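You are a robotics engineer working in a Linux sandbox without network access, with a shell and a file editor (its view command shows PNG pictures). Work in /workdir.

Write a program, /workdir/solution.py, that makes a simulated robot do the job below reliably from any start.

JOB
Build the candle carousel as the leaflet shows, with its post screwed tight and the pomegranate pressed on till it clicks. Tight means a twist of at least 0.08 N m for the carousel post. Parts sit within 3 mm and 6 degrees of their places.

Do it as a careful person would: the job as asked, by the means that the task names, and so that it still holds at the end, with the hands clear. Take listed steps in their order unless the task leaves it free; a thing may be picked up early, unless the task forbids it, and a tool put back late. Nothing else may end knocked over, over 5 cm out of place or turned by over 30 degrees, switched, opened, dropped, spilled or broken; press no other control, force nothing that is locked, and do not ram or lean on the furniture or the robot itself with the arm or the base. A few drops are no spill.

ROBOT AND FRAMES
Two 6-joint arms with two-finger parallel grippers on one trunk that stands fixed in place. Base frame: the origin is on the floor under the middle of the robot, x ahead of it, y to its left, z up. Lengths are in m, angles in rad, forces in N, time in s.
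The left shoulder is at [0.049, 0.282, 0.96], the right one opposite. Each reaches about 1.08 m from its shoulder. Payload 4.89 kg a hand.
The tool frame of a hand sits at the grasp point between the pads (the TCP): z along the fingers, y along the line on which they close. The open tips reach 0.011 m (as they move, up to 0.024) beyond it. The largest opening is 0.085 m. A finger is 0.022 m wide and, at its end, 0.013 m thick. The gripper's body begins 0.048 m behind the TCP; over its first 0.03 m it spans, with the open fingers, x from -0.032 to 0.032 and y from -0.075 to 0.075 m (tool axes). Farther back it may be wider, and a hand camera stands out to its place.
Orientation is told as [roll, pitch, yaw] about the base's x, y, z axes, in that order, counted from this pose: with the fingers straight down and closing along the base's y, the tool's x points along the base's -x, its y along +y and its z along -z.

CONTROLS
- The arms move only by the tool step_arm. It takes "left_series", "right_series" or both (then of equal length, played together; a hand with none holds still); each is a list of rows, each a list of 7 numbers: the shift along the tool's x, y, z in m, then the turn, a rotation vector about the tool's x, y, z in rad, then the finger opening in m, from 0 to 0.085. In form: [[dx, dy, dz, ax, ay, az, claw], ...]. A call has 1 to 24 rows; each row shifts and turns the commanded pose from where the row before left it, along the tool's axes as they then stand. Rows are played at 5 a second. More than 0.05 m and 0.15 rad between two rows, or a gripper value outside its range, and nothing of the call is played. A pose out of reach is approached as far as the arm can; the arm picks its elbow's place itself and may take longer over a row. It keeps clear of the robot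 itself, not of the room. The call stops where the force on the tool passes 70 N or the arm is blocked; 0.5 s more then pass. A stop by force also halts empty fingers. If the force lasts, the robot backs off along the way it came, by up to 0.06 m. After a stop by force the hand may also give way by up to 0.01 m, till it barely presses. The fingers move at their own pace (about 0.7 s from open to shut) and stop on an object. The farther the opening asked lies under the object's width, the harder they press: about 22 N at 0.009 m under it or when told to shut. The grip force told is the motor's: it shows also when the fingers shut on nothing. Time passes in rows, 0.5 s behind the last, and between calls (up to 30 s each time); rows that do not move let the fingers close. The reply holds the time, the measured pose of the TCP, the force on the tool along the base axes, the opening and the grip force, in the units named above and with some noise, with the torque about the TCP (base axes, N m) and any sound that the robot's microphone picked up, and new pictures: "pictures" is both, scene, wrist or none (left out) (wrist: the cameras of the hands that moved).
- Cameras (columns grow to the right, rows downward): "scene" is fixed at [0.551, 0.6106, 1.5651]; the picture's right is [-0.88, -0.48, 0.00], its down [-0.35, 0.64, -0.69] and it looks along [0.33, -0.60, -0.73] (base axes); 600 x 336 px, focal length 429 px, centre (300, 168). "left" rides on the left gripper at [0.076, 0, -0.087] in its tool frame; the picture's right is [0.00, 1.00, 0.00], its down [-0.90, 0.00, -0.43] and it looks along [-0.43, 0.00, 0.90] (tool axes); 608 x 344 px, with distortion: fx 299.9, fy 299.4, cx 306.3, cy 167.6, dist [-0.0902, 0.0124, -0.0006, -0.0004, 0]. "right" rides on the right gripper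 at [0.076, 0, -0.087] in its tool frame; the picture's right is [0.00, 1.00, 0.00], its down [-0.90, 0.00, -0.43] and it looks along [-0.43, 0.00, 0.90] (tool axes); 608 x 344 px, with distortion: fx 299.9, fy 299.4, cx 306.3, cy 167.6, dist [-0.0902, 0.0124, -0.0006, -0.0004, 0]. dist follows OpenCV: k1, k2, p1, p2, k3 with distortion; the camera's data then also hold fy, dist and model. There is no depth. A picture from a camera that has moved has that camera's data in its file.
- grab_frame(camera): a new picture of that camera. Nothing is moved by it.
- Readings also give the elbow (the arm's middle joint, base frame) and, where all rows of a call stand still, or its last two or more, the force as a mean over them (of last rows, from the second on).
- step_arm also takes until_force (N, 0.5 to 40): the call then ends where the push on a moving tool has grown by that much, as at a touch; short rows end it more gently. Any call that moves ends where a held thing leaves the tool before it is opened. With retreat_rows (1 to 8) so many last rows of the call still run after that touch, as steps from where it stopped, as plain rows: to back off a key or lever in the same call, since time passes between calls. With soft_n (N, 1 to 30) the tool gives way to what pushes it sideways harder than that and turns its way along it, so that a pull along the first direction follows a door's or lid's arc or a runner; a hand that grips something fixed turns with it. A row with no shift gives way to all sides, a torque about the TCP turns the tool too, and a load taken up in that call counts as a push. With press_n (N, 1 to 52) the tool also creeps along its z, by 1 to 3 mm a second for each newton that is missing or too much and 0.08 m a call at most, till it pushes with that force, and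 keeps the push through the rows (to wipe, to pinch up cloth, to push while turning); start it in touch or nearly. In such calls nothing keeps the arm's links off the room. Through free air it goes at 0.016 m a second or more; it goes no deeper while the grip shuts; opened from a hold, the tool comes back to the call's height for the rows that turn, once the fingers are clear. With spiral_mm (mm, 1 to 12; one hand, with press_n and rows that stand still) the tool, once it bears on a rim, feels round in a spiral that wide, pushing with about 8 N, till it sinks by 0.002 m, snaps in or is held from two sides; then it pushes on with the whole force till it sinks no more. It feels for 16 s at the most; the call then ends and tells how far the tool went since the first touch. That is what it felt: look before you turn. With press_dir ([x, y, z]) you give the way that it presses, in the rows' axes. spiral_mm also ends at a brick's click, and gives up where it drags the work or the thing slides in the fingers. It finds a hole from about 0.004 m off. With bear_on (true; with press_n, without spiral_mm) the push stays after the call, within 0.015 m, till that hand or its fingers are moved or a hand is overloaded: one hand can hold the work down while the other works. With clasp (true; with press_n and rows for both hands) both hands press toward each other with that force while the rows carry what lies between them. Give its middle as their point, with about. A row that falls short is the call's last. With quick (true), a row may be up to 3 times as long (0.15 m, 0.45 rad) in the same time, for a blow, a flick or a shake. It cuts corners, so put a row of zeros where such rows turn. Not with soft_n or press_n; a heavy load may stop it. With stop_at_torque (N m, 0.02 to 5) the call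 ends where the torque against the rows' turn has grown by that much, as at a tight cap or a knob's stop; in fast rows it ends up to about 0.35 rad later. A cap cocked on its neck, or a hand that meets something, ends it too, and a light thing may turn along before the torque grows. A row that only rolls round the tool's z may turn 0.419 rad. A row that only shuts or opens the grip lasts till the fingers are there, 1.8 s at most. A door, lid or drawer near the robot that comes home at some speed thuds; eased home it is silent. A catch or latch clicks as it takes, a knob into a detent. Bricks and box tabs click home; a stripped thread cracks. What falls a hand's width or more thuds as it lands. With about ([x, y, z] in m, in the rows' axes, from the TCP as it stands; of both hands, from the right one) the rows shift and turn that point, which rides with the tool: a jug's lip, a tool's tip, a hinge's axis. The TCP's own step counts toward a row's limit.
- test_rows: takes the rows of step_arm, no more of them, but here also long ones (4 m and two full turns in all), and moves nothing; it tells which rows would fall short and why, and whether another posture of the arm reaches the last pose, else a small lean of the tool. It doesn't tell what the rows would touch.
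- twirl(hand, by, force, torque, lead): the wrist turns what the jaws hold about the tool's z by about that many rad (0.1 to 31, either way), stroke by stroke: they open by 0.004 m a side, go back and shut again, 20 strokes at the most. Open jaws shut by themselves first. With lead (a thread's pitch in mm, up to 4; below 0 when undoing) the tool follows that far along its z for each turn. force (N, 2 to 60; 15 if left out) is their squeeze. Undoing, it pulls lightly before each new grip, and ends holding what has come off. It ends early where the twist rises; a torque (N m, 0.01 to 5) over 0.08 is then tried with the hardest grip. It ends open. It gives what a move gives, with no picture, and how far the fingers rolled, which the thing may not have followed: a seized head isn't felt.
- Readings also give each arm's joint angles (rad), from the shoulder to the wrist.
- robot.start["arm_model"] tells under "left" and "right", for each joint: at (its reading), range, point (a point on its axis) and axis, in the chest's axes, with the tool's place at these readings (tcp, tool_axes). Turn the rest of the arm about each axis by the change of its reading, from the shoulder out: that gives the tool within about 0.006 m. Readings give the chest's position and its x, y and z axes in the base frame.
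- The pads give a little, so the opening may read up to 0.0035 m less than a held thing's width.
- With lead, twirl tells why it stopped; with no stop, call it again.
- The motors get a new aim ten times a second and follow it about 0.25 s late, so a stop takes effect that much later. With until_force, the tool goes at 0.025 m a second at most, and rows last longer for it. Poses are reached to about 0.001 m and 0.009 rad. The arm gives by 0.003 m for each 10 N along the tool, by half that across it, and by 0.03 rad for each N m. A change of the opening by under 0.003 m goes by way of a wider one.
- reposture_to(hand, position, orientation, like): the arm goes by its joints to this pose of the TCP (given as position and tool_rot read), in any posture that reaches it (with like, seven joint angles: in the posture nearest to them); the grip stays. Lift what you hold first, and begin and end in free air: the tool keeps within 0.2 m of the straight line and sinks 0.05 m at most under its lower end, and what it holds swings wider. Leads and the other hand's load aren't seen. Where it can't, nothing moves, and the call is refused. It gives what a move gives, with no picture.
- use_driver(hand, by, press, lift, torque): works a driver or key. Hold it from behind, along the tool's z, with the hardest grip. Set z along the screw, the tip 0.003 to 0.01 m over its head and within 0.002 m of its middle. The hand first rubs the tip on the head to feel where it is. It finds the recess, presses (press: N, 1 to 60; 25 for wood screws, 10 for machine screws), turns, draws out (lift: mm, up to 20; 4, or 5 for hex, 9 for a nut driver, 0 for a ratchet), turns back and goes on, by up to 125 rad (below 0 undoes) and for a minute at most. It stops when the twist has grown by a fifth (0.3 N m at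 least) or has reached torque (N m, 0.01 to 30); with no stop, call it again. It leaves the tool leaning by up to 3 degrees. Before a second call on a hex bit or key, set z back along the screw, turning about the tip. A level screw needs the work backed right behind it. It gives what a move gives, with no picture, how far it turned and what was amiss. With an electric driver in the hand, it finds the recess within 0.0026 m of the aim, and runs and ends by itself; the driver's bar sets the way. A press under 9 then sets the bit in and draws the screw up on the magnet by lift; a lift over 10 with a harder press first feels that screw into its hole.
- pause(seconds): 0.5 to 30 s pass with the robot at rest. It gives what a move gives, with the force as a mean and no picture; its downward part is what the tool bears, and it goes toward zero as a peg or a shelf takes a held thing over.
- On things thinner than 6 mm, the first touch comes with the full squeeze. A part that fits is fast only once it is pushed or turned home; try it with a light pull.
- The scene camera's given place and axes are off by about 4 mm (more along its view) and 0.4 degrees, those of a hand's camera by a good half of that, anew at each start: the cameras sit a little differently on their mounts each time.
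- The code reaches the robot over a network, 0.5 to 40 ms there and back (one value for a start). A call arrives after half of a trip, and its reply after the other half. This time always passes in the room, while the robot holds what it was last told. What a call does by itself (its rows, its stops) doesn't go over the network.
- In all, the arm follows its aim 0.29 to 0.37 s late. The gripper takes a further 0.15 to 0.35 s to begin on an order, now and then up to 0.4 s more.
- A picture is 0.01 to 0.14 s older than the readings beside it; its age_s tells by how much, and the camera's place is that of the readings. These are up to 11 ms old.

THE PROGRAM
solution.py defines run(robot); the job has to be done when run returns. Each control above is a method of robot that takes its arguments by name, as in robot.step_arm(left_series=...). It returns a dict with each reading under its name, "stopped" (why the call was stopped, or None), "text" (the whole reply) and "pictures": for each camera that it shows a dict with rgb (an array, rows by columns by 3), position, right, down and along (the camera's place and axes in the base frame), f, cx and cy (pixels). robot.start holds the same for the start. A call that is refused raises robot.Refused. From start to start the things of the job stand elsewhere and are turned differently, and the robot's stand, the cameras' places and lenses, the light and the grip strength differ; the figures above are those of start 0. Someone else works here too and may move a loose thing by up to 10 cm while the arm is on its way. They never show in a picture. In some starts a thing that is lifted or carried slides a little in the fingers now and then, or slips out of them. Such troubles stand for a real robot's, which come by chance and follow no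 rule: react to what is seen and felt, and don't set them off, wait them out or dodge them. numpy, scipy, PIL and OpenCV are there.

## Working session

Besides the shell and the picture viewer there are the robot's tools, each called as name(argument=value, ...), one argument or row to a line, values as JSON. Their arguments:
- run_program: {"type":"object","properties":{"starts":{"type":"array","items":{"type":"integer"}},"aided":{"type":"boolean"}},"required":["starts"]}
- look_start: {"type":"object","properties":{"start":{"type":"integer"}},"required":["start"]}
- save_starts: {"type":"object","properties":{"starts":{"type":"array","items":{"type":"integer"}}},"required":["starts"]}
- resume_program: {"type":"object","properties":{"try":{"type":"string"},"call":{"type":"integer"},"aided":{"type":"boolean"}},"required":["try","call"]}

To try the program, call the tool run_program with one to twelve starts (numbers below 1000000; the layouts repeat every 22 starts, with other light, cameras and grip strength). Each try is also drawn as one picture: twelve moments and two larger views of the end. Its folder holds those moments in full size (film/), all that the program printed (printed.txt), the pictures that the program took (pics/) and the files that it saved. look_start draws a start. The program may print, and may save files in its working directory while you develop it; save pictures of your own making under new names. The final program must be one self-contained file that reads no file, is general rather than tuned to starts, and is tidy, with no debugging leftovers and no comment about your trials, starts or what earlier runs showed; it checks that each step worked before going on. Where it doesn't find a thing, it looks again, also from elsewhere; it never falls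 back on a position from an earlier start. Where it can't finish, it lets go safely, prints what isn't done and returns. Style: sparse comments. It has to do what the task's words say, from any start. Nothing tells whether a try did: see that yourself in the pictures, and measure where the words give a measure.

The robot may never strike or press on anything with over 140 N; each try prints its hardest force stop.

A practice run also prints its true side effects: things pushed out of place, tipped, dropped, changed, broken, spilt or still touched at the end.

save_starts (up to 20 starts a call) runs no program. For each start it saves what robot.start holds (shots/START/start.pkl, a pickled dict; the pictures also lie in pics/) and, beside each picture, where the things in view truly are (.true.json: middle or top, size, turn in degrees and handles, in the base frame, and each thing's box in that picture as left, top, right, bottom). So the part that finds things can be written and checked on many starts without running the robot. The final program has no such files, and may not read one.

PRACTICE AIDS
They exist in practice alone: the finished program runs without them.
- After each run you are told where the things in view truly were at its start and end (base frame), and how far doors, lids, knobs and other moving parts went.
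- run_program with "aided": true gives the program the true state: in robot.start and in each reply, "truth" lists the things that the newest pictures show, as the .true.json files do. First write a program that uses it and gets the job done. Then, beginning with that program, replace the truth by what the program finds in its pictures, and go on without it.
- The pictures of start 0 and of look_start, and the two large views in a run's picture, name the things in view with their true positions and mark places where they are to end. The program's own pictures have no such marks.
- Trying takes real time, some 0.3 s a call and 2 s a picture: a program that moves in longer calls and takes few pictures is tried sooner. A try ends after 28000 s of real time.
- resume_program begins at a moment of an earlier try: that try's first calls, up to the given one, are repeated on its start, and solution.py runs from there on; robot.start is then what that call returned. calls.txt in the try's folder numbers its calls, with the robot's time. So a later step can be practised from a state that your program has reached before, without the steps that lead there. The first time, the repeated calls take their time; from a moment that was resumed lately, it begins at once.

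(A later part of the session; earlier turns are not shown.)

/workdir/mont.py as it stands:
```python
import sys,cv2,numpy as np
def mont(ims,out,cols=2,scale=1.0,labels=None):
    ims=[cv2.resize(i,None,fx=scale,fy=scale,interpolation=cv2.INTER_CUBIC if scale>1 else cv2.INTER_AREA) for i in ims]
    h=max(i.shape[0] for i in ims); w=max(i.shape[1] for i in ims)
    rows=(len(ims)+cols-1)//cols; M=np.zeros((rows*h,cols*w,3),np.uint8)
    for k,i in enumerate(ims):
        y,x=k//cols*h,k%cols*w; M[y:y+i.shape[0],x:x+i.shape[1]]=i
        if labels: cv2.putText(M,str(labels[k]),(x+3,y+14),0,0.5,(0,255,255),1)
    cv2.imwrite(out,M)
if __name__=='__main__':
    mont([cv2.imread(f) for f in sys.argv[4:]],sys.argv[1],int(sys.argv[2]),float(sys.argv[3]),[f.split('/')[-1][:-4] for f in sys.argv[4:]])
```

View /workdir/v.png

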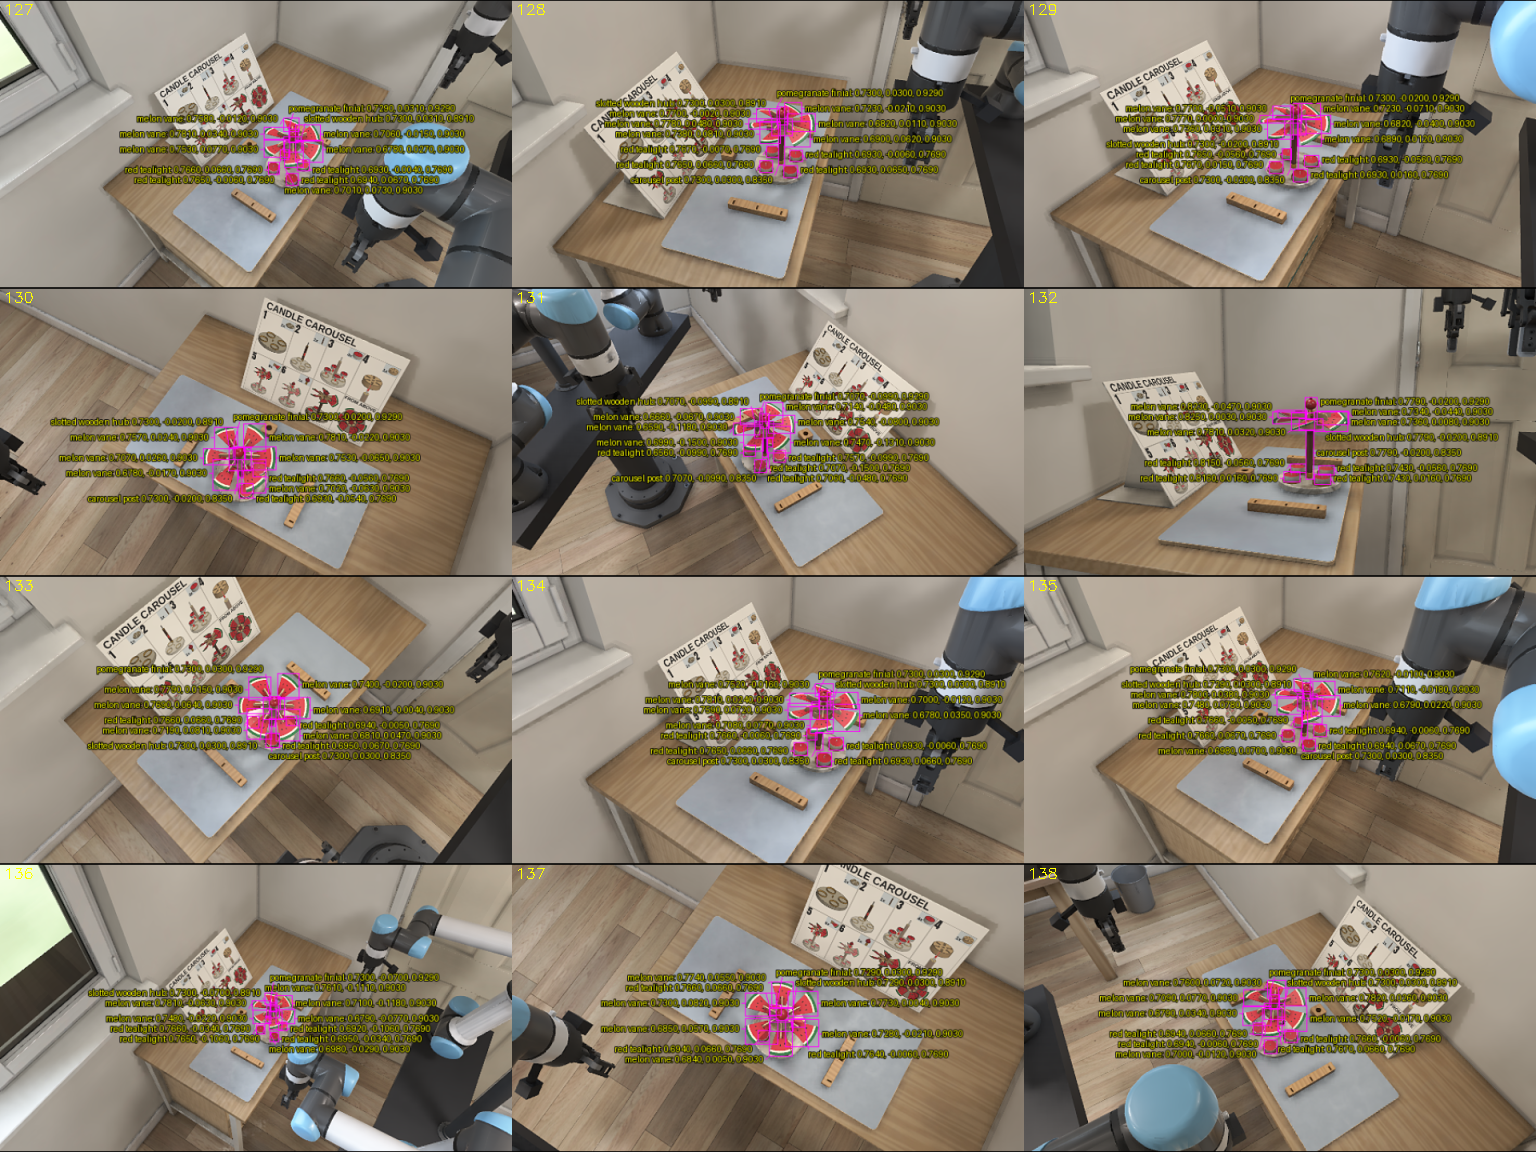

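run_program(
  starts=[139,140,141,142,143,144,145,146,147,148,149,150],
)

```text
start 139: the program ran to its end; ended at 836 s after 302 calls; force stops 0; side effects: none; picture: runs/034_start139/film.png
truly, at the start (base frame, m): red tealight middle [0.903, 0.334, 0.751], turned 79.0 degrees; red tealight middle [0.714, 0.152, 0.751], turned 143.0 degrees; red tealight middle [0.771, -0.093, 0.751], turned 84.0 degrees; red tealight middle [1.007, -0.232, 0.742], turned -99.0 degrees; slotted wooden hub middle [0.863, 0.09, 0.748], turned -155.0 degrees; melon vane middle [0.818, 0.337, 0.748], turned -176.0 degrees; melon vane middle [0.611, 0.255, 0.747], turned 97.0 degrees; melon vane middle [0.866, 0.238, 0.748], turned -132.0 degrees; melon vane middle [0.657, -0.22, 0.743], turned -6.0 degrees; melon vane middle [0.906, -0.071, 0.748], turned -153.0 degrees; melon vane middle [0.81, -0.186, 0.759], turned -90.0 degrees; carousel post middle [0.895, 0.03, 0.817], turned 0.0 degrees; pomegranate finial middle [0.851, -0.307, 0.765], turned -114.0 degrees; marble carousel foot middle [0.73, 0.03, 0.753], turned -90.0 degrees
truly, at the end (base frame, m): red tealight middle [0.694, 0.066, 0.769], turned 79.0 degrees; red tealight middle [0.766, 0.066, 0.769], turned -173.0 degrees; red tealight middle [0.693, -0.006, 0.769], turned 132.0 degrees; red tealight middle [0.765, -0.006, 0.769], turned -45.0 degrees; slotted wooden hub middle [0.729, 0.03, 0.891], turned -144.0 degrees; melon vane middle [0.734, -0.021, 0.903], turned -84.0 degrees; melon vane middle [0.772, 0.059, 0.903], turned 35.0 degrees; melon vane middle [0.683, 0.051, 0.903], turned 155.0 degrees; melon vane middle [0.776, 0.008, 0.903], turned -25.0 degrees; melon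 vane middle [0.687, 0.0, 0.903], turned -144.0 degrees; melon vane middle [0.724, 0.081, 0.903], turned 96.0 degrees; carousel post middle [0.73, 0.03, 0.835], turned -1.0 degrees; pomegranate finial middle [0.73, 0.03, 0.929], turned -102.0 degrees
a vane slipped out of the fingers
The carousel is built.

start 140: the program ran to its end; ended at 724 s after 271 calls; force stops 0; side effects: none; picture: runs/034_start140/film.png
truly, at the start (base frame, m): red tealight middle [0.734, 0.163, 0.751], turned 44.0 degrees; red tealight middle [0.848, 0.293, 0.751], turned -47.0 degrees; red tealight middle [0.82, -0.091, 0.751], turned 168.0 degrees; red tealight middle [0.739, -0.091, 0.751], turned 102.0 degrees; slotted wooden hub middle [0.88, 0.166, 0.748], turned 178.0 degrees; melon vane middle [0.873, 0.377, 0.744], turned 96.0 degrees; melon vane middle [0.745, 0.246, 0.759], turned 90.0 degrees; melon vane middle [0.73, 0.338, 0.748], turned 163.0 degrees; melon vane middle [0.641, -0.164, 0.748], turned -83.0 degrees; melon vane middle [0.757, -0.283, 0.748], turned 154.0 degrees; melon vane middle [0.81, -0.186, 0.759], turned -90.0 degrees; carousel post middle [0.895, 0.03, 0.817], turned 0.0 degrees; pomegranate finial middle [0.981, -0.313, 0.756], turned -129.0 degrees; marble carousel foot middle [0.73, 0.03, 0.753], turned -90.0 degrees; carousel board middle [0.785, 0.03, 0.746], turned -90.0 degrees
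truly, at the end (base frame, m): red tealight middle [0.767, 0.065, 0.769], turned 125.0 degrees; red tealight middle [0.764, -0.007, 0.769], turned -57.0 degrees; red tealight middle [0.692, -0.004, 0.769], turned -162.0 degrees; red tealight middle [0.694, 0.066, 0.769], turned 138.0 degrees; slotted wooden hub middle [0.729, 0.03, 0.891], turned 179.0 degrees; melon vane middle [0.78, 0.029, 0.903], turned -1.0 degrees; melon vane middle [0.756, 0.074, 0.903], turned 59.0 degrees; melon vane middle [0.705, 0.076, 0.903], turned 119.0 degrees; melon vane middle [0.678, 0.032, 0.903], turned 179.0 degrees; melon vane middle [0.702, -0.013, 0.903], turned -121.0 degrees; melon vane middle [0.753, -0.015, 0.903], turned -61.0 degrees; carousel post middle [0.729, 0.03, 0.835], turned 2.0 degrees; pomegranate finial middle [0.729, 0.03, 0.929], turned -97.0 degrees
The carousel is built.

start 141: the program ran to its end; ended at 810 s after 300 calls; force stops 0; side effects: none; picture: runs/034_start141/film.png
truly, at the start (base frame, m): red tealight middle [0.824, 0.259, 0.751], turned -14.0 degrees; red tealight middle [0.986, 0.298, 0.742], turned 67.0 degrees; red tealight middle [0.69, -0.206, 0.751], turned -22.0 degrees; red tealight middle [0.852, -0.104, 0.751], turned -124.0 degrees; slotted wooden hub middle [0.913, 0.36, 0.748], turned -174.0 degrees; melon vane middle [0.646, 0.26, 0.745], turned 142.0 degrees; melon vane middle [0.921, 0.2, 0.748], turned 86.0 degrees; melon vane middle [0.801, 0.37, 0.746], turned 27.0 degrees; melon vane middle [0.684, -0.105, 0.748], turned 136.0 degrees; melon vane middle [0.848, -0.32, 0.749], turned -175.0 degrees; melon vane middle [0.825, -0.2, 0.754], turned 77.0 degrees; carousel post middle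 [0.895, 0.03, 0.817], turned 0.0 degrees; pomegranate finial middle [0.769, 0.162, 0.765], turned -138.0 degrees; marble carousel foot middle [0.73, 0.03, 0.753], turned -90.0 degrees
truly, at the end (base frame, m): red tealight middle [0.766, 0.065, 0.769], turned -59.0 degrees; red tealight middle [0.694, 0.065, 0.769], turned 79.0 degrees; red tealight middle [0.765, -0.007, 0.769], turned -70.0 degrees; red tealight middle [0.694, -0.007, 0.769], turned -88.0 degrees; slotted wooden hub middle [0.729, 0.03, 0.891], turned 140.0 degrees; melon vane middle [0.72, -0.021, 0.903], turned -100.0 degrees; melon vane middle [0.778, 0.047, 0.903], turned 20.0 degrees; melon vane middle [0.739, 0.081, 0.903], turned 80.0 degrees; melon vane middle [0.69, 0.063, 0.903], turned 140.0 degrees; melon vane middle [0.769, -0.003, 0.903], turned -40.0 degrees; melon vane middle [0.681, 0.013, 0.903], turned -160.0 degrees; carousel post middle [0.73, 0.03, 0.835], turned 4.0 degrees; pomegranate finial middle [0.73, 0.03, 0.929], turned -36.0 degrees
The carousel is built.

start 142: the program ran to its end; ended at 704 s after 264 calls; force stops 0; side effects: none; picture: runs/034_start142/film.png
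truly, at the start (base frame, m): red tealight middle [0.725, 0.336, 0.751], turned 46.0 degrees; red tealight middle [0.664, 0.32, 0.751], turned 92.0 degrees; red tealight middle [0.996, -0.199, 0.742], turned 15.0 degrees; red tealight middle [0.926, -0.176, 0.751], turned 52.0 degrees; slotted wooden hub middle [0.68, 0.155, 0.748], turned 15.0 degrees; melon vane middle [0.68, 0.246, 0.759], turned 90.0 degrees; melon vane middle [0.909, 0.296, 0.748], turned 164.0 degrees; melon vane middle [0.81, 0.246, 0.759], turned 90.0 degrees; melon vane middle [0.639, -0.185, 0.747], turned 98.0 degrees; melon vane middle [0.703, -0.299, 0.743], turned 103.0 degrees; melon vane middle [0.808, -0.114, 0.748], turned 132.0 degrees; carousel post middle [0.895, 0.03, 0.817], turned 0.0 degrees; pomegranate finial middle [0.868, -0.273, 0.765], turned -84.0 degrees
truly, at the end (base frame, m): red tealight middle [0.765, 0.065, 0.769], turned 33.0 degrees; red tealight middle [0.693, 0.065, 0.769], turned 137.0 degrees; red tealight middle [0.765, -0.006, 0.769], turned 98.0 degrees; red tealight middle [0.693, -0.006, 0.769], turned 44.0 degrees; slotted wooden hub middle [0.73, 0.03, 0.891], turned 7.0 degrees; melon vane middle [0.75, 0.077, 0.903], turned 67.0 degrees; melon vane middle [0.699, 0.071, 0.903], turned 127.0 degrees; melon vane middle [0.76, -0.012, 0.903], turned -53.0 degrees; melon vane middle [0.709, -0.017, 0.903], turned -113.0 degrees; melon vane middle [0.781, 0.035, 0.903], turned 7.0 degrees; melon vane middle [0.678, 0.024, 0.903], turned -173.0 degrees; carousel post middle [0.73, 0.03, 0.835], turned 0.0 degrees; pomegranate finial middle [0.73, 0.03, 0.929], turned -43.0 degrees
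The carousel is built.

start 143: the program ran to its end; ended at 751 s after 283 calls; force stops 0; side effects: none; picture: runs/034_start143/film.png
truly, at the start (base frame, m): red tealight middle [0.798, 0.35, 0.751], turned 86.0 degrees; red tealight middle [0.742, 0.353, 0.751], turned -79.0 degrees; red tealight middle [0.874, -0.319, 0.751], turned 114.0 degrees; red tealight middle [1.04, -0.264, 0.742], turned -74.0 degrees; slotted wooden hub middle [0.966, 0.311, 0.744], turned -6.0 degrees; melon vane middle [0.654, 0.347, 0.743], turned 1.0 degrees; melon vane middle [0.878, 0.396, 0.743], turned -166.0 degrees; melon vane middle [0.855, 0.22, 0.748], turned 56.0 degrees; melon vane middle [0.635, -0.211, 0.748], turned -98.0 degrees; melon vane middle [0.786, -0.234, 0.748], turned 144.0 degrees; melon vane middle [0.61, -0.102, 0.742], turned 56.0 degrees; carousel post middle [0.895, 0.03, 0.817], turned 0.0 degrees; pomegranate finial middle [0.815, -0.083, 0.765], turned -177.0 degrees; marble carousel foot middle [0.73, 0.03, 0.753], turned -90.0 degrees; carousel board middle [0.785, 0.03, 0.746], turned -90.0 degrees
truly, at the end (base frame, m): red tealight middle [0.693, 0.067, 0.769], turned 77.0 degrees; red tealight middle [0.765, 0.065, 0.769], turned -80.0 degrees; red tealight middle [0.763, -0.006, 0.769], turned -168.0 degrees; red tealight middle [0.691, -0.005, 0.769], turned -72.0 degrees; slotted wooden hub middle [0.728, 0.03, 0.891], turned -26.0 degrees; melon vane middle [0.724, 0.082, 0.903], turned 94.0 degrees; melon vane middle [0.774, 0.008, 0.903], turned -26.0 degrees; melon vane middle [0.731, -0.021, 0.903], turned -86.0 degrees; melon vane middle [0.77, 0.059, 0.903], turned 34.0 degrees; melon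 vane middle [0.685, 0.001, 0.903], turned -146.0 degrees; melon vane middle [0.682, 0.053, 0.903], turned 154.0 degrees; carousel post middle [0.728, 0.03, 0.835], turned 0.0 degrees; pomegranate finial middle [0.728, 0.03, 0.929], turned 108.0 degrees
the fingers closed to 45.6 mm on a hub
The carousel is built.

start 144: the program ran to its end; ended at 763 s after 264 calls; force stops 0; side effects: none; picture: runs/034_start144/film.png
truly, at the start (base frame, m): red tealight middle [0.657, 0.232, 0.751], turned 147.0 degrees; red tealight middle [0.807, 0.152, 0.751], turned 90.0 degrees; red tealight middle [0.679, -0.201, 0.751], turned 173.0 degrees; red tealight middle [0.771, -0.193, 0.751], turned -10.0 degrees; slotted wooden hub middle [0.906, 0.033, 0.748], turned 48.0 degrees; melon vane middle [0.813, 0.081, 0.748], turned -19.0 degrees; melon vane middle [0.772, 0.242, 0.748], turned -42.0 degrees; melon vane middle [0.883, 0.279, 0.747], turned 163.0 degrees; melon vane middle [0.662, -0.352, 0.748], turned 7.0 degrees; melon vane middle [0.875, -0.433, 0.743], turned 16.0 degrees; melon vane middle [0.849, -0.249, 0.748], turned 58.0 degrees; carousel post middle [0.895, -0.07, 0.817], turned 0.0 degrees; pomegranate finial middle [0.847, -0.052, 0.765], turned -140.0 degrees; marble carousel foot middle [0.73, -0.07, 0.753], turned -90.0 degrees; carousel board middle [0.785, -0.07, 0.746], turned -90.0 degrees
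truly, at the end (base frame, m): red tealight middle [0.693, -0.034, 0.769], turned 78.0 degrees; red tealight middle [0.694, -0.106, 0.769], turned 22.0 degrees; red tealight middle [0.766, -0.035, 0.769], turned 98.0 degrees; red tealight middle [0.766, -0.106, 0.769], turned -55.0 degrees; slotted wooden hub middle [0.729, -0.07, 0.891], turned 33.0 degrees; melon vane middle [0.686, -0.097, 0.903], turned -147.0 degrees; melon vane middle [0.684, -0.046, 0.903], turned 153.0 degrees; melon vane middle [0.773, -0.042, 0.903], turned 33.0 degrees; melon vane middle [0.775, -0.094, 0.903], turned -27.0 degrees; melon vane middle [0.732, -0.121, 0.903], turned -87.0 degrees; melon vane middle [0.726, -0.018, 0.903], turned 93.0 degrees; carousel post middle [0.73, -0.07, 0.835], turned 0.0 degrees; pomegranate finial middle [0.73, -0.07, 0.929], turned -159.0 degrees
The carousel is built.

start 145: the program ran to its end; ended at 840 s after 315 calls; force stops 0; side effects: none; picture: runs/034_start145/film.png
truly, at the start (base frame, m): red tealight middle [0.667, 0.174, 0.751], turned -3.0 degrees; red tealight middle [0.931, 0.387, 0.749], turned 98.0 degrees; red tealight middle [0.982, -0.278, 0.742], turned 91.0 degrees; red tealight middle [0.931, -0.189, 0.751], turned -115.0 degrees; slotted wooden hub middle [0.865, -0.061, 0.748], turned 125.0 degrees; melon vane middle [0.742, 0.267, 0.748], turned 177.0 degrees; melon vane middle [0.741, 0.343, 0.748], turned 2.0 degrees; melon vane middle [0.92, 0.109, 0.748], turned 106.0 degrees; melon vane middle [0.704, -0.102, 0.748], turned 9.0 degrees; melon vane middle [0.752, -0.279, 0.748], turned 2.0 degrees; melon vane middle [0.852, -0.281, 0.748], turned 169.0 degrees; carousel post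 middle [0.895, 0.03, 0.817], turned 0.0 degrees; pomegranate finial middle [0.618, -0.162, 0.756], turned -134.0 degrees; marble carousel foot middle [0.73, 0.03, 0.753], turned -90.0 degrees; carousel board middle [0.785, 0.03, 0.746], turned -90.0 degrees
truly, at the end (base frame, m): red tealight middle [0.767, 0.066, 0.769], turned -55.0 degrees; red tealight middle [0.767, -0.006, 0.769], turned 169.0 degrees; red tealight middle [0.695, 0.066, 0.769], turned 90.0 degrees; red tealight middle [0.693, -0.006, 0.769], turned -120.0 degrees; slotted wooden hub middle [0.73, 0.03, 0.891], turned -169.0 degrees; melon vane middle [0.764, -0.009, 0.903], turned -49.0 degrees; melon vane middle [0.697, 0.07, 0.903], turned 131.0 degrees; melon vane middle [0.748, 0.079, 0.903], turned 71.0 degrees; melon vane middle [0.68, 0.021, 0.903], turned -169.0 degrees; melon vane middle [0.781, 0.04, 0.903], turned 11.0 degrees; melon vane middle [0.712, -0.018, 0.903], turned -110.0 degrees; carousel post middle [0.73, 0.03, 0.835], turned -1.0 degrees; pomegranate finial middle [0.73, 0.03, 0.929], turned -128.0 degrees
a post slipped out of the fingers
the tealight isn't seen where the fingers should hold it
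the tealight can't be put in as it is held
The carousel is built.

start 146: the program ran to its end; ended at 777 s after 305 calls; force stops 0; side effects: none; picture: runs/034_start146/film.png
truly, at the start (base frame, m): red tealight middle [0.893, -0.029, 0.751], turned 4.0 degrees; red tealight middle [0.911, 0.342, 0.751], turned 157.0 degrees; red tealight middle [1.003, -0.243, 0.742], turned 98.0 degrees; red tealight middle [0.855, -0.189, 0.751], turned -114.0 degrees; slotted wooden hub middle [0.899, 0.107, 0.748], turned -104.0 degrees; melon vane middle [0.709, 0.354, 0.743], turned -112.0 degrees; melon vane middle [0.745, 0.246, 0.759], turned 90.0 degrees; melon vane middle [0.798, 0.344, 0.748], turned -178.0 degrees; melon vane middle [0.635, -0.121, 0.747], turned -116.0 degrees; melon vane middle [0.762, -0.29, 0.748], turned 6.0 degrees; melon vane middle [0.819, -0.092, 0.748], turned -176.0 degrees; carousel post middle [0.895, 0.03, 0.817], turned 0.0 degrees; pomegranate finial middle [0.702, 0.175, 0.765], turned 19.0 degrees; marble carousel foot middle [0.73, 0.03, 0.753], turned -90.0 degrees; carousel board middle [0.785, 0.03, 0.746], turned -90.0 degrees
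truly, at the end (base frame, m): red tealight middle [0.694, 0.067, 0.769], turned 38.0 degrees; red tealight middle [0.766, 0.065, 0.769], turned 84.0 degrees; red tealight middle [0.763, -0.006, 0.769], turned 165.0 degrees; red tealight middle [0.692, -0.005, 0.769], turned -126.0 degrees; slotted wooden hub middle [0.728, 0.031, 0.891], turned -112.0 degrees; melon vane middle [0.709, -0.017, 0.903], turned -112.0 degrees; melon vane middle [0.748, 0.078, 0.903], turned 68.0 degrees; melon vane middle [0.697, 0.071, 0.903], turned 128.0 degrees; melon vane middle [0.76, -0.01, 0.903], turned -52.0 degrees; melon vane middle [0.779, 0.038, 0.903], turned 8.0 degrees; melon vane middle [0.678, 0.024, 0.903], turned -172.0 degrees; carousel post middle [0.728, 0.03, 0.835], turned 3.0 degrees; pomegranate finial middle [0.728, 0.03, 0.929], turned 82.0 degrees
the fingers closed to 28.5 mm on a tealight
The carousel is built.

start 147: the program ran to its end; ended at 770 s after 287 calls; force stops 0; side effects: none; picture: runs/034_start147/film.png
truly, at the start (base frame, m): red tealight middle [0.765, 0.21, 0.751], turned -50.0 degrees; red tealight middle [0.691, 0.274, 0.751], turned -51.0 degrees; red tealight middle [0.959, -0.266, 0.751], turned -141.0 degrees; red tealight middle [0.965, -0.349, 0.751], turned -8.0 degrees; slotted wooden hub middle [1.033, 0.317, 0.739], turned 141.0 degrees; melon vane middle [0.68, 0.156, 0.743], turned -71.0 degrees; melon vane middle [0.826, 0.324, 0.744], turned 96.0 degrees; melon vane middle [0.918, 0.156, 0.748], turned -172.0 degrees; melon vane middle [0.724, -0.273, 0.748], turned 88.0 degrees; melon vane middle [0.795, -0.236, 0.759], turned -90.0 degrees; melon vane middle [0.86, -0.236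, 0.759], turned -90.0 degrees; carousel post middle [0.945, -0.02, 0.817], turned 0.0 degrees; pomegranate finial middle [0.828, -0.343, 0.765], turned 139.0 degrees; marble carousel foot middle [0.78, -0.02, 0.753], turned -90.0 degrees; carousel board middle [0.835, -0.02, 0.746], turned -90.0 degrees
truly, at the end (base frame, m): red tealight middle [0.743, 0.016, 0.769], turned 9.0 degrees; red tealight middle [0.815, -0.056, 0.769], turned -31.0 degrees; red tealight middle [0.743, -0.055, 0.769], turned -145.0 degrees; red tealight middle [0.816, 0.016, 0.769], turned -88.0 degrees; slotted wooden hub middle [0.78, -0.02, 0.891], turned 130.0 degrees; melon vane middle [0.729, -0.028, 0.903], turned -170.0 degrees; melon vane middle [0.83, -0.012, 0.903], turned 10.0 degrees; melon vane middle [0.798, 0.028, 0.903], turned 70.0 degrees; melon vane middle [0.747, 0.02, 0.903], turned 130.0 degrees; melon vane middle [0.812, -0.06, 0.903], turned -50.0 degrees; melon vane middle [0.761, -0.068, 0.903], turned -110.0 degrees; carousel post middle [0.78, -0.02, 0.835], turned -5.0 degrees; pomegranate finial middle [0.78, -0.02, 0.929], turned 175.0 degrees
The carousel is built.

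start 148: the program ran to its end; ended at 750 s after 269 calls; force stops 0; side effects: none; picture: runs/034_start148/film.png
truly, at the start (base frame, m): red tealight middle [0.953, 0.28, 0.747], turned -109.0 degrees; red tealight middle [0.9, -0.121, 0.751], turned 64.0 degrees; red tealight middle [0.899, -0.413, 0.751], turned 13.0 degrees; red tealight middle [0.876, -0.189, 0.751], turned -8.0 degrees; slotted wooden hub middle [0.893, 0.016, 0.748], turned -81.0 degrees; melon vane middle [0.767, 0.238, 0.748], turned -5.0 degrees; melon vane middle [0.885, 0.23, 0.748], turned -86.0 degrees; melon vane middle [0.72, 0.081, 0.754], turned 5.0 degrees; melon vane middle [0.633, -0.354, 0.743], turned 49.0 degrees; melon vane middle [0.77, -0.399, 0.743], turned 48.0 degrees; melon vane middle [0.694, -0.191, 0.748], turned 3.0 degrees; carousel post middle [0.895, -0.07, 0.817], turned 0.0 degrees; pomegranate finial middle [1.038, -0.352, 0.756], turned 47.0 degrees; marble carousel foot middle [0.73, -0.07, 0.753], turned -90.0 degrees; carousel board middle [0.785, -0.07, 0.746], turned -90.0 degrees
truly, at the end (base frame, m): red tealight middle [0.765, -0.033, 0.769], turned 171.0 degrees; red tealight middle [0.693, -0.105, 0.769], turned -13.0 degrees; red tealight middle [0.765, -0.106, 0.769], turned 102.0 degrees; red tealight middle [0.693, -0.033, 0.769], turned 0.0 degrees; slotted wooden hub middle [0.729, -0.07, 0.891], turned -86.0 degrees; melon vane middle [0.687, -0.099, 0.903], turned -146.0 degrees; melon vane middle [0.775, -0.092, 0.903], turned -26.0 degrees; melon vane middle [0.683, -0.047, 0.903], turned 154.0 degrees; melon vane middle [0.772, -0.041, 0.903], turned 34.0 degrees; melon vane middle [0.726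, -0.018, 0.903], turned 94.0 degrees; melon vane middle [0.733, -0.121, 0.903], turned -86.0 degrees; carousel post middle [0.729, -0.07, 0.835], turned -2.0 degrees; pomegranate finial middle [0.729, -0.07, 0.929], turned 27.0 degrees
The carousel is built.

start 149: the program ran to its end; ended at 689 s after 248 calls; force stops 0; side effects: none; picture: runs/034_start149/film.png
truly, at the start (base frame, m): red tealight middle [0.808, 0.144, 0.751], turned -16.0 degrees; red tealight middle [0.816, 0.328, 0.751], turned -8.0 degrees; red tealight middle [0.662, -0.099, 0.751], turned 173.0 degrees; red tealight middle [0.95, -0.325, 0.747], turned 143.0 degrees; slotted wooden hub middle [0.73, 0.154, 0.748], turned -106.0 degrees; melon vane middle [0.694, 0.328, 0.748], turned 19.0 degrees; melon vane middle [0.92, 0.377, 0.743], turned -141.0 degrees; melon vane middle [0.81, 0.246, 0.759], turned 90.0 degrees; melon vane middle [0.745, -0.305, 0.746], turned -149.0 degrees; melon vane middle [0.745, -0.186, 0.759], turned -90.0 degrees; melon vane middle [0.823, -0.165, 0.757], turned 72.0 degrees; carousel post middle [0.895, 0.03, 0.817], turned 0.0 degrees; pomegranate finial middle [0.842, -0.313, 0.765], turned -74.0 degrees; marble carousel foot middle [0.73, 0.03, 0.753], turned -90.0 degrees; carousel board middle [0.785, 0.03, 0.746], turned -90.0 degrees
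truly, at the end (base frame, m): red tealight middle [0.766, 0.066, 0.769], turned -13.0 degrees; red tealight middle [0.767, -0.006, 0.769], turned -52.0 degrees; red tealight middle [0.693, 0.066, 0.769], turned -157.0 degrees; red tealight middle [0.693, -0.007, 0.769], turned 169.0 degrees; slotted wooden hub middle [0.73, 0.029, 0.891], turned -131.0 degrees; melon vane middle [0.781, 0.02, 0.903], turned -11.0 degrees; melon vane middle [0.697, -0.01, 0.903], turned -131.0 degrees; melon vane middle [0.764, 0.068, 0.903], turned 49.0 degrees; melon vane middle [0.713, 0.078, 0.903], turned 109.0 degrees; melon vane middle [0.747, -0.019, 0.903], turned -71.0 degrees; melon vane middle [0.68, 0.039, 0.903], turned 169.0 degrees; carousel post middle [0.73, 0.03, 0.835], turned -6.0 degrees; pomegranate finial middle [0.73, 0.03, 0.929], turned -51.0 degrees
The carousel is built.

start 150: the program ran to its end; ended at 754 s after 276 calls; force stops 0; side effects: none; picture: runs/034_start150/film.png
truly, at the start (base frame, m): red tealight middle [0.777, 0.165, 0.751], turned -52.0 degrees; red tealight middle [0.874, -0.045, 0.751], turned 81.0 degrees; red tealight middle [0.698, -0.089, 0.751], turned 72.0 degrees; red tealight middle [0.709, -0.264, 0.751], turned 34.0 degrees; slotted wooden hub middle [0.892, 0.102, 0.748], turned -15.0 degrees; melon vane middle [0.745, 0.343, 0.748], turned -156.0 degrees; melon vane middle [0.652, 0.162, 0.748], turned -100.0 degrees; melon vane middle [0.971, 0.357, 0.741], turned -130.0 degrees; melon vane middle [0.648, -0.177, 0.749], turned -4.0 degrees; melon vane middle [0.991, -0.239, 0.739], turned 123.0 degrees; melon vane middle [0.861, -0.168, 0.748], turned 51.0 degrees; carousel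 post middle [0.895, 0.03, 0.817], turned 0.0 degrees; pomegranate finial middle [0.83, -0.268, 0.765], turned -48.0 degrees; marble carousel foot middle [0.73, 0.03, 0.753], turned -90.0 degrees; carousel board middle [0.785, 0.03, 0.746], turned -90.0 degrees
truly, at the end (base frame, m): red tealight middle [0.766, -0.006, 0.769], turned 23.0 degrees; red tealight middle [0.693, 0.065, 0.769], turned 105.0 degrees; red tealight middle [0.766, 0.065, 0.769], turned 119.0 degrees; red tealight middle [0.693, -0.006, 0.769], turned 69.0 degrees; slotted wooden hub middle [0.729, 0.03, 0.891], turned 24.0 degrees; melon vane middle [0.736, 0.081, 0.903], turned 83.0 degrees; melon vane middle [0.688, 0.061, 0.903], turned 143.0 degrees; melon vane middle [0.777, 0.05, 0.903], turned 24.0 degrees; melon vane middle [0.77, -0.002, 0.903], turned -37.0 degrees; melon vane middle [0.723, -0.022, 0.903], turned -97.0 degrees; melon vane middle [0.682, 0.009, 0.903], turned -156.0 degrees; carousel post middle [0.73, 0.03, 0.835], turned 0.0 degrees; pomegranate finial middle [0.73, 0.03, 0.929], turned -37.0 degrees
The carousel is built.
```

```bash
cd /workdir; cmp solution.py runs/034_start150/solution.py && cmp solution.py runs/033_start127/solution.py && echo same; grep -n "open(\|pickle\|truth\|harness" solution.py; cat runs/03[34]_*/printed.txt | sort | uniq -c; python - <<'E'
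import cv2,glob
from mont import mont
ims=[];labs=[]
for s in range(139,151):
    f=sorted(glob.glob(f'runs/034_start{s}/film/*'))
    ims.append(cv2.imread(f[-1])); labs.append(s)
mont(ims,'v.png',3,0.85,labs)
E
```

```text
same
     24 The carousel is built.
      1 a post slipped out of the fingers
      3 a vane slipped out of the fingers
      1 the fingers closed to 28.5 mm on a tealight
      1 the fingers closed to 45.6 mm on a hub
      1 the fingers met something on their way to a vane
      1 the tealight can't be put in as it is held
      1 the tealight isn't seen where the fingers should hold it
```

View /workdir/v.png

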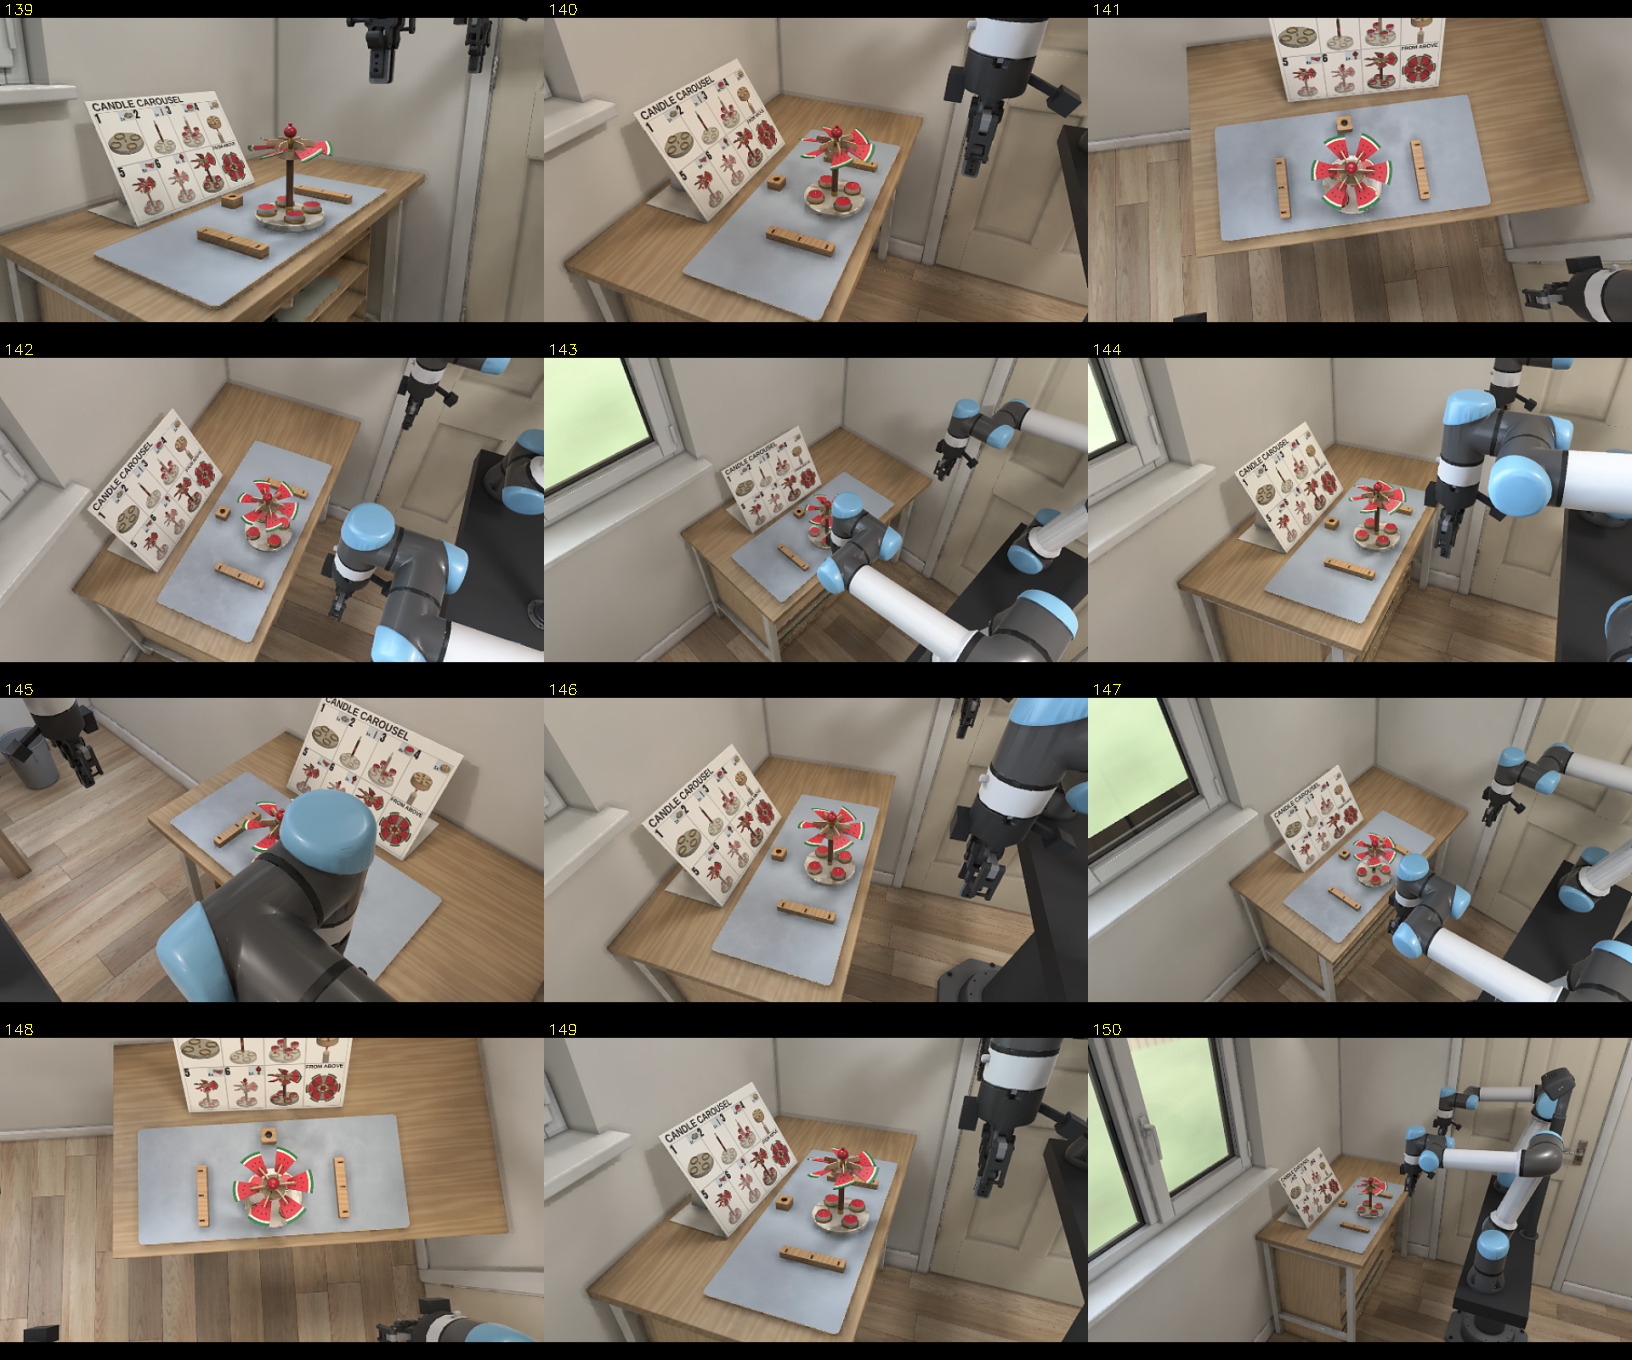

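View /workdir/runs/034_start145/film.png

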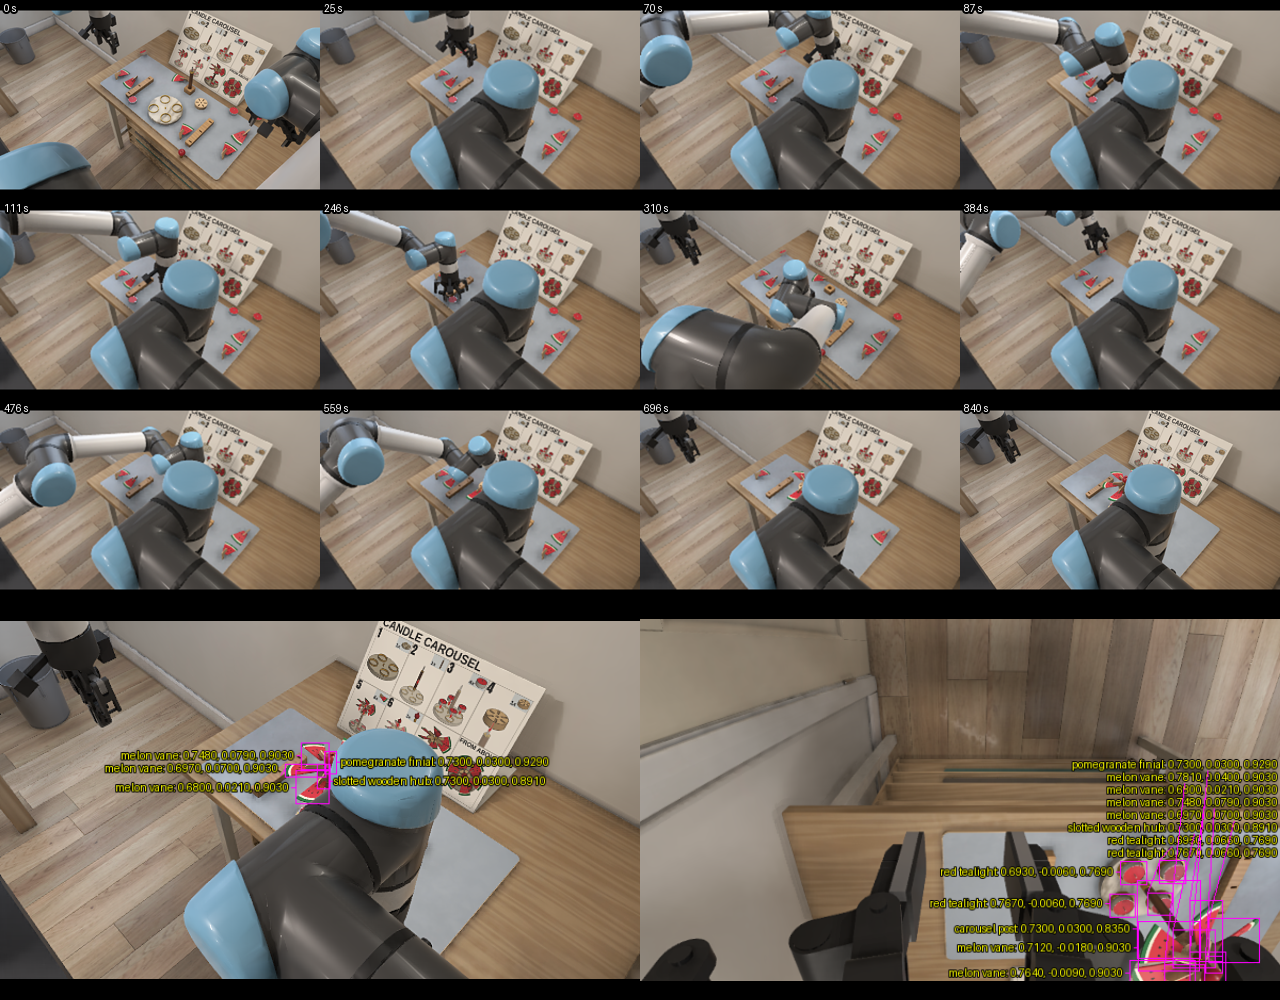

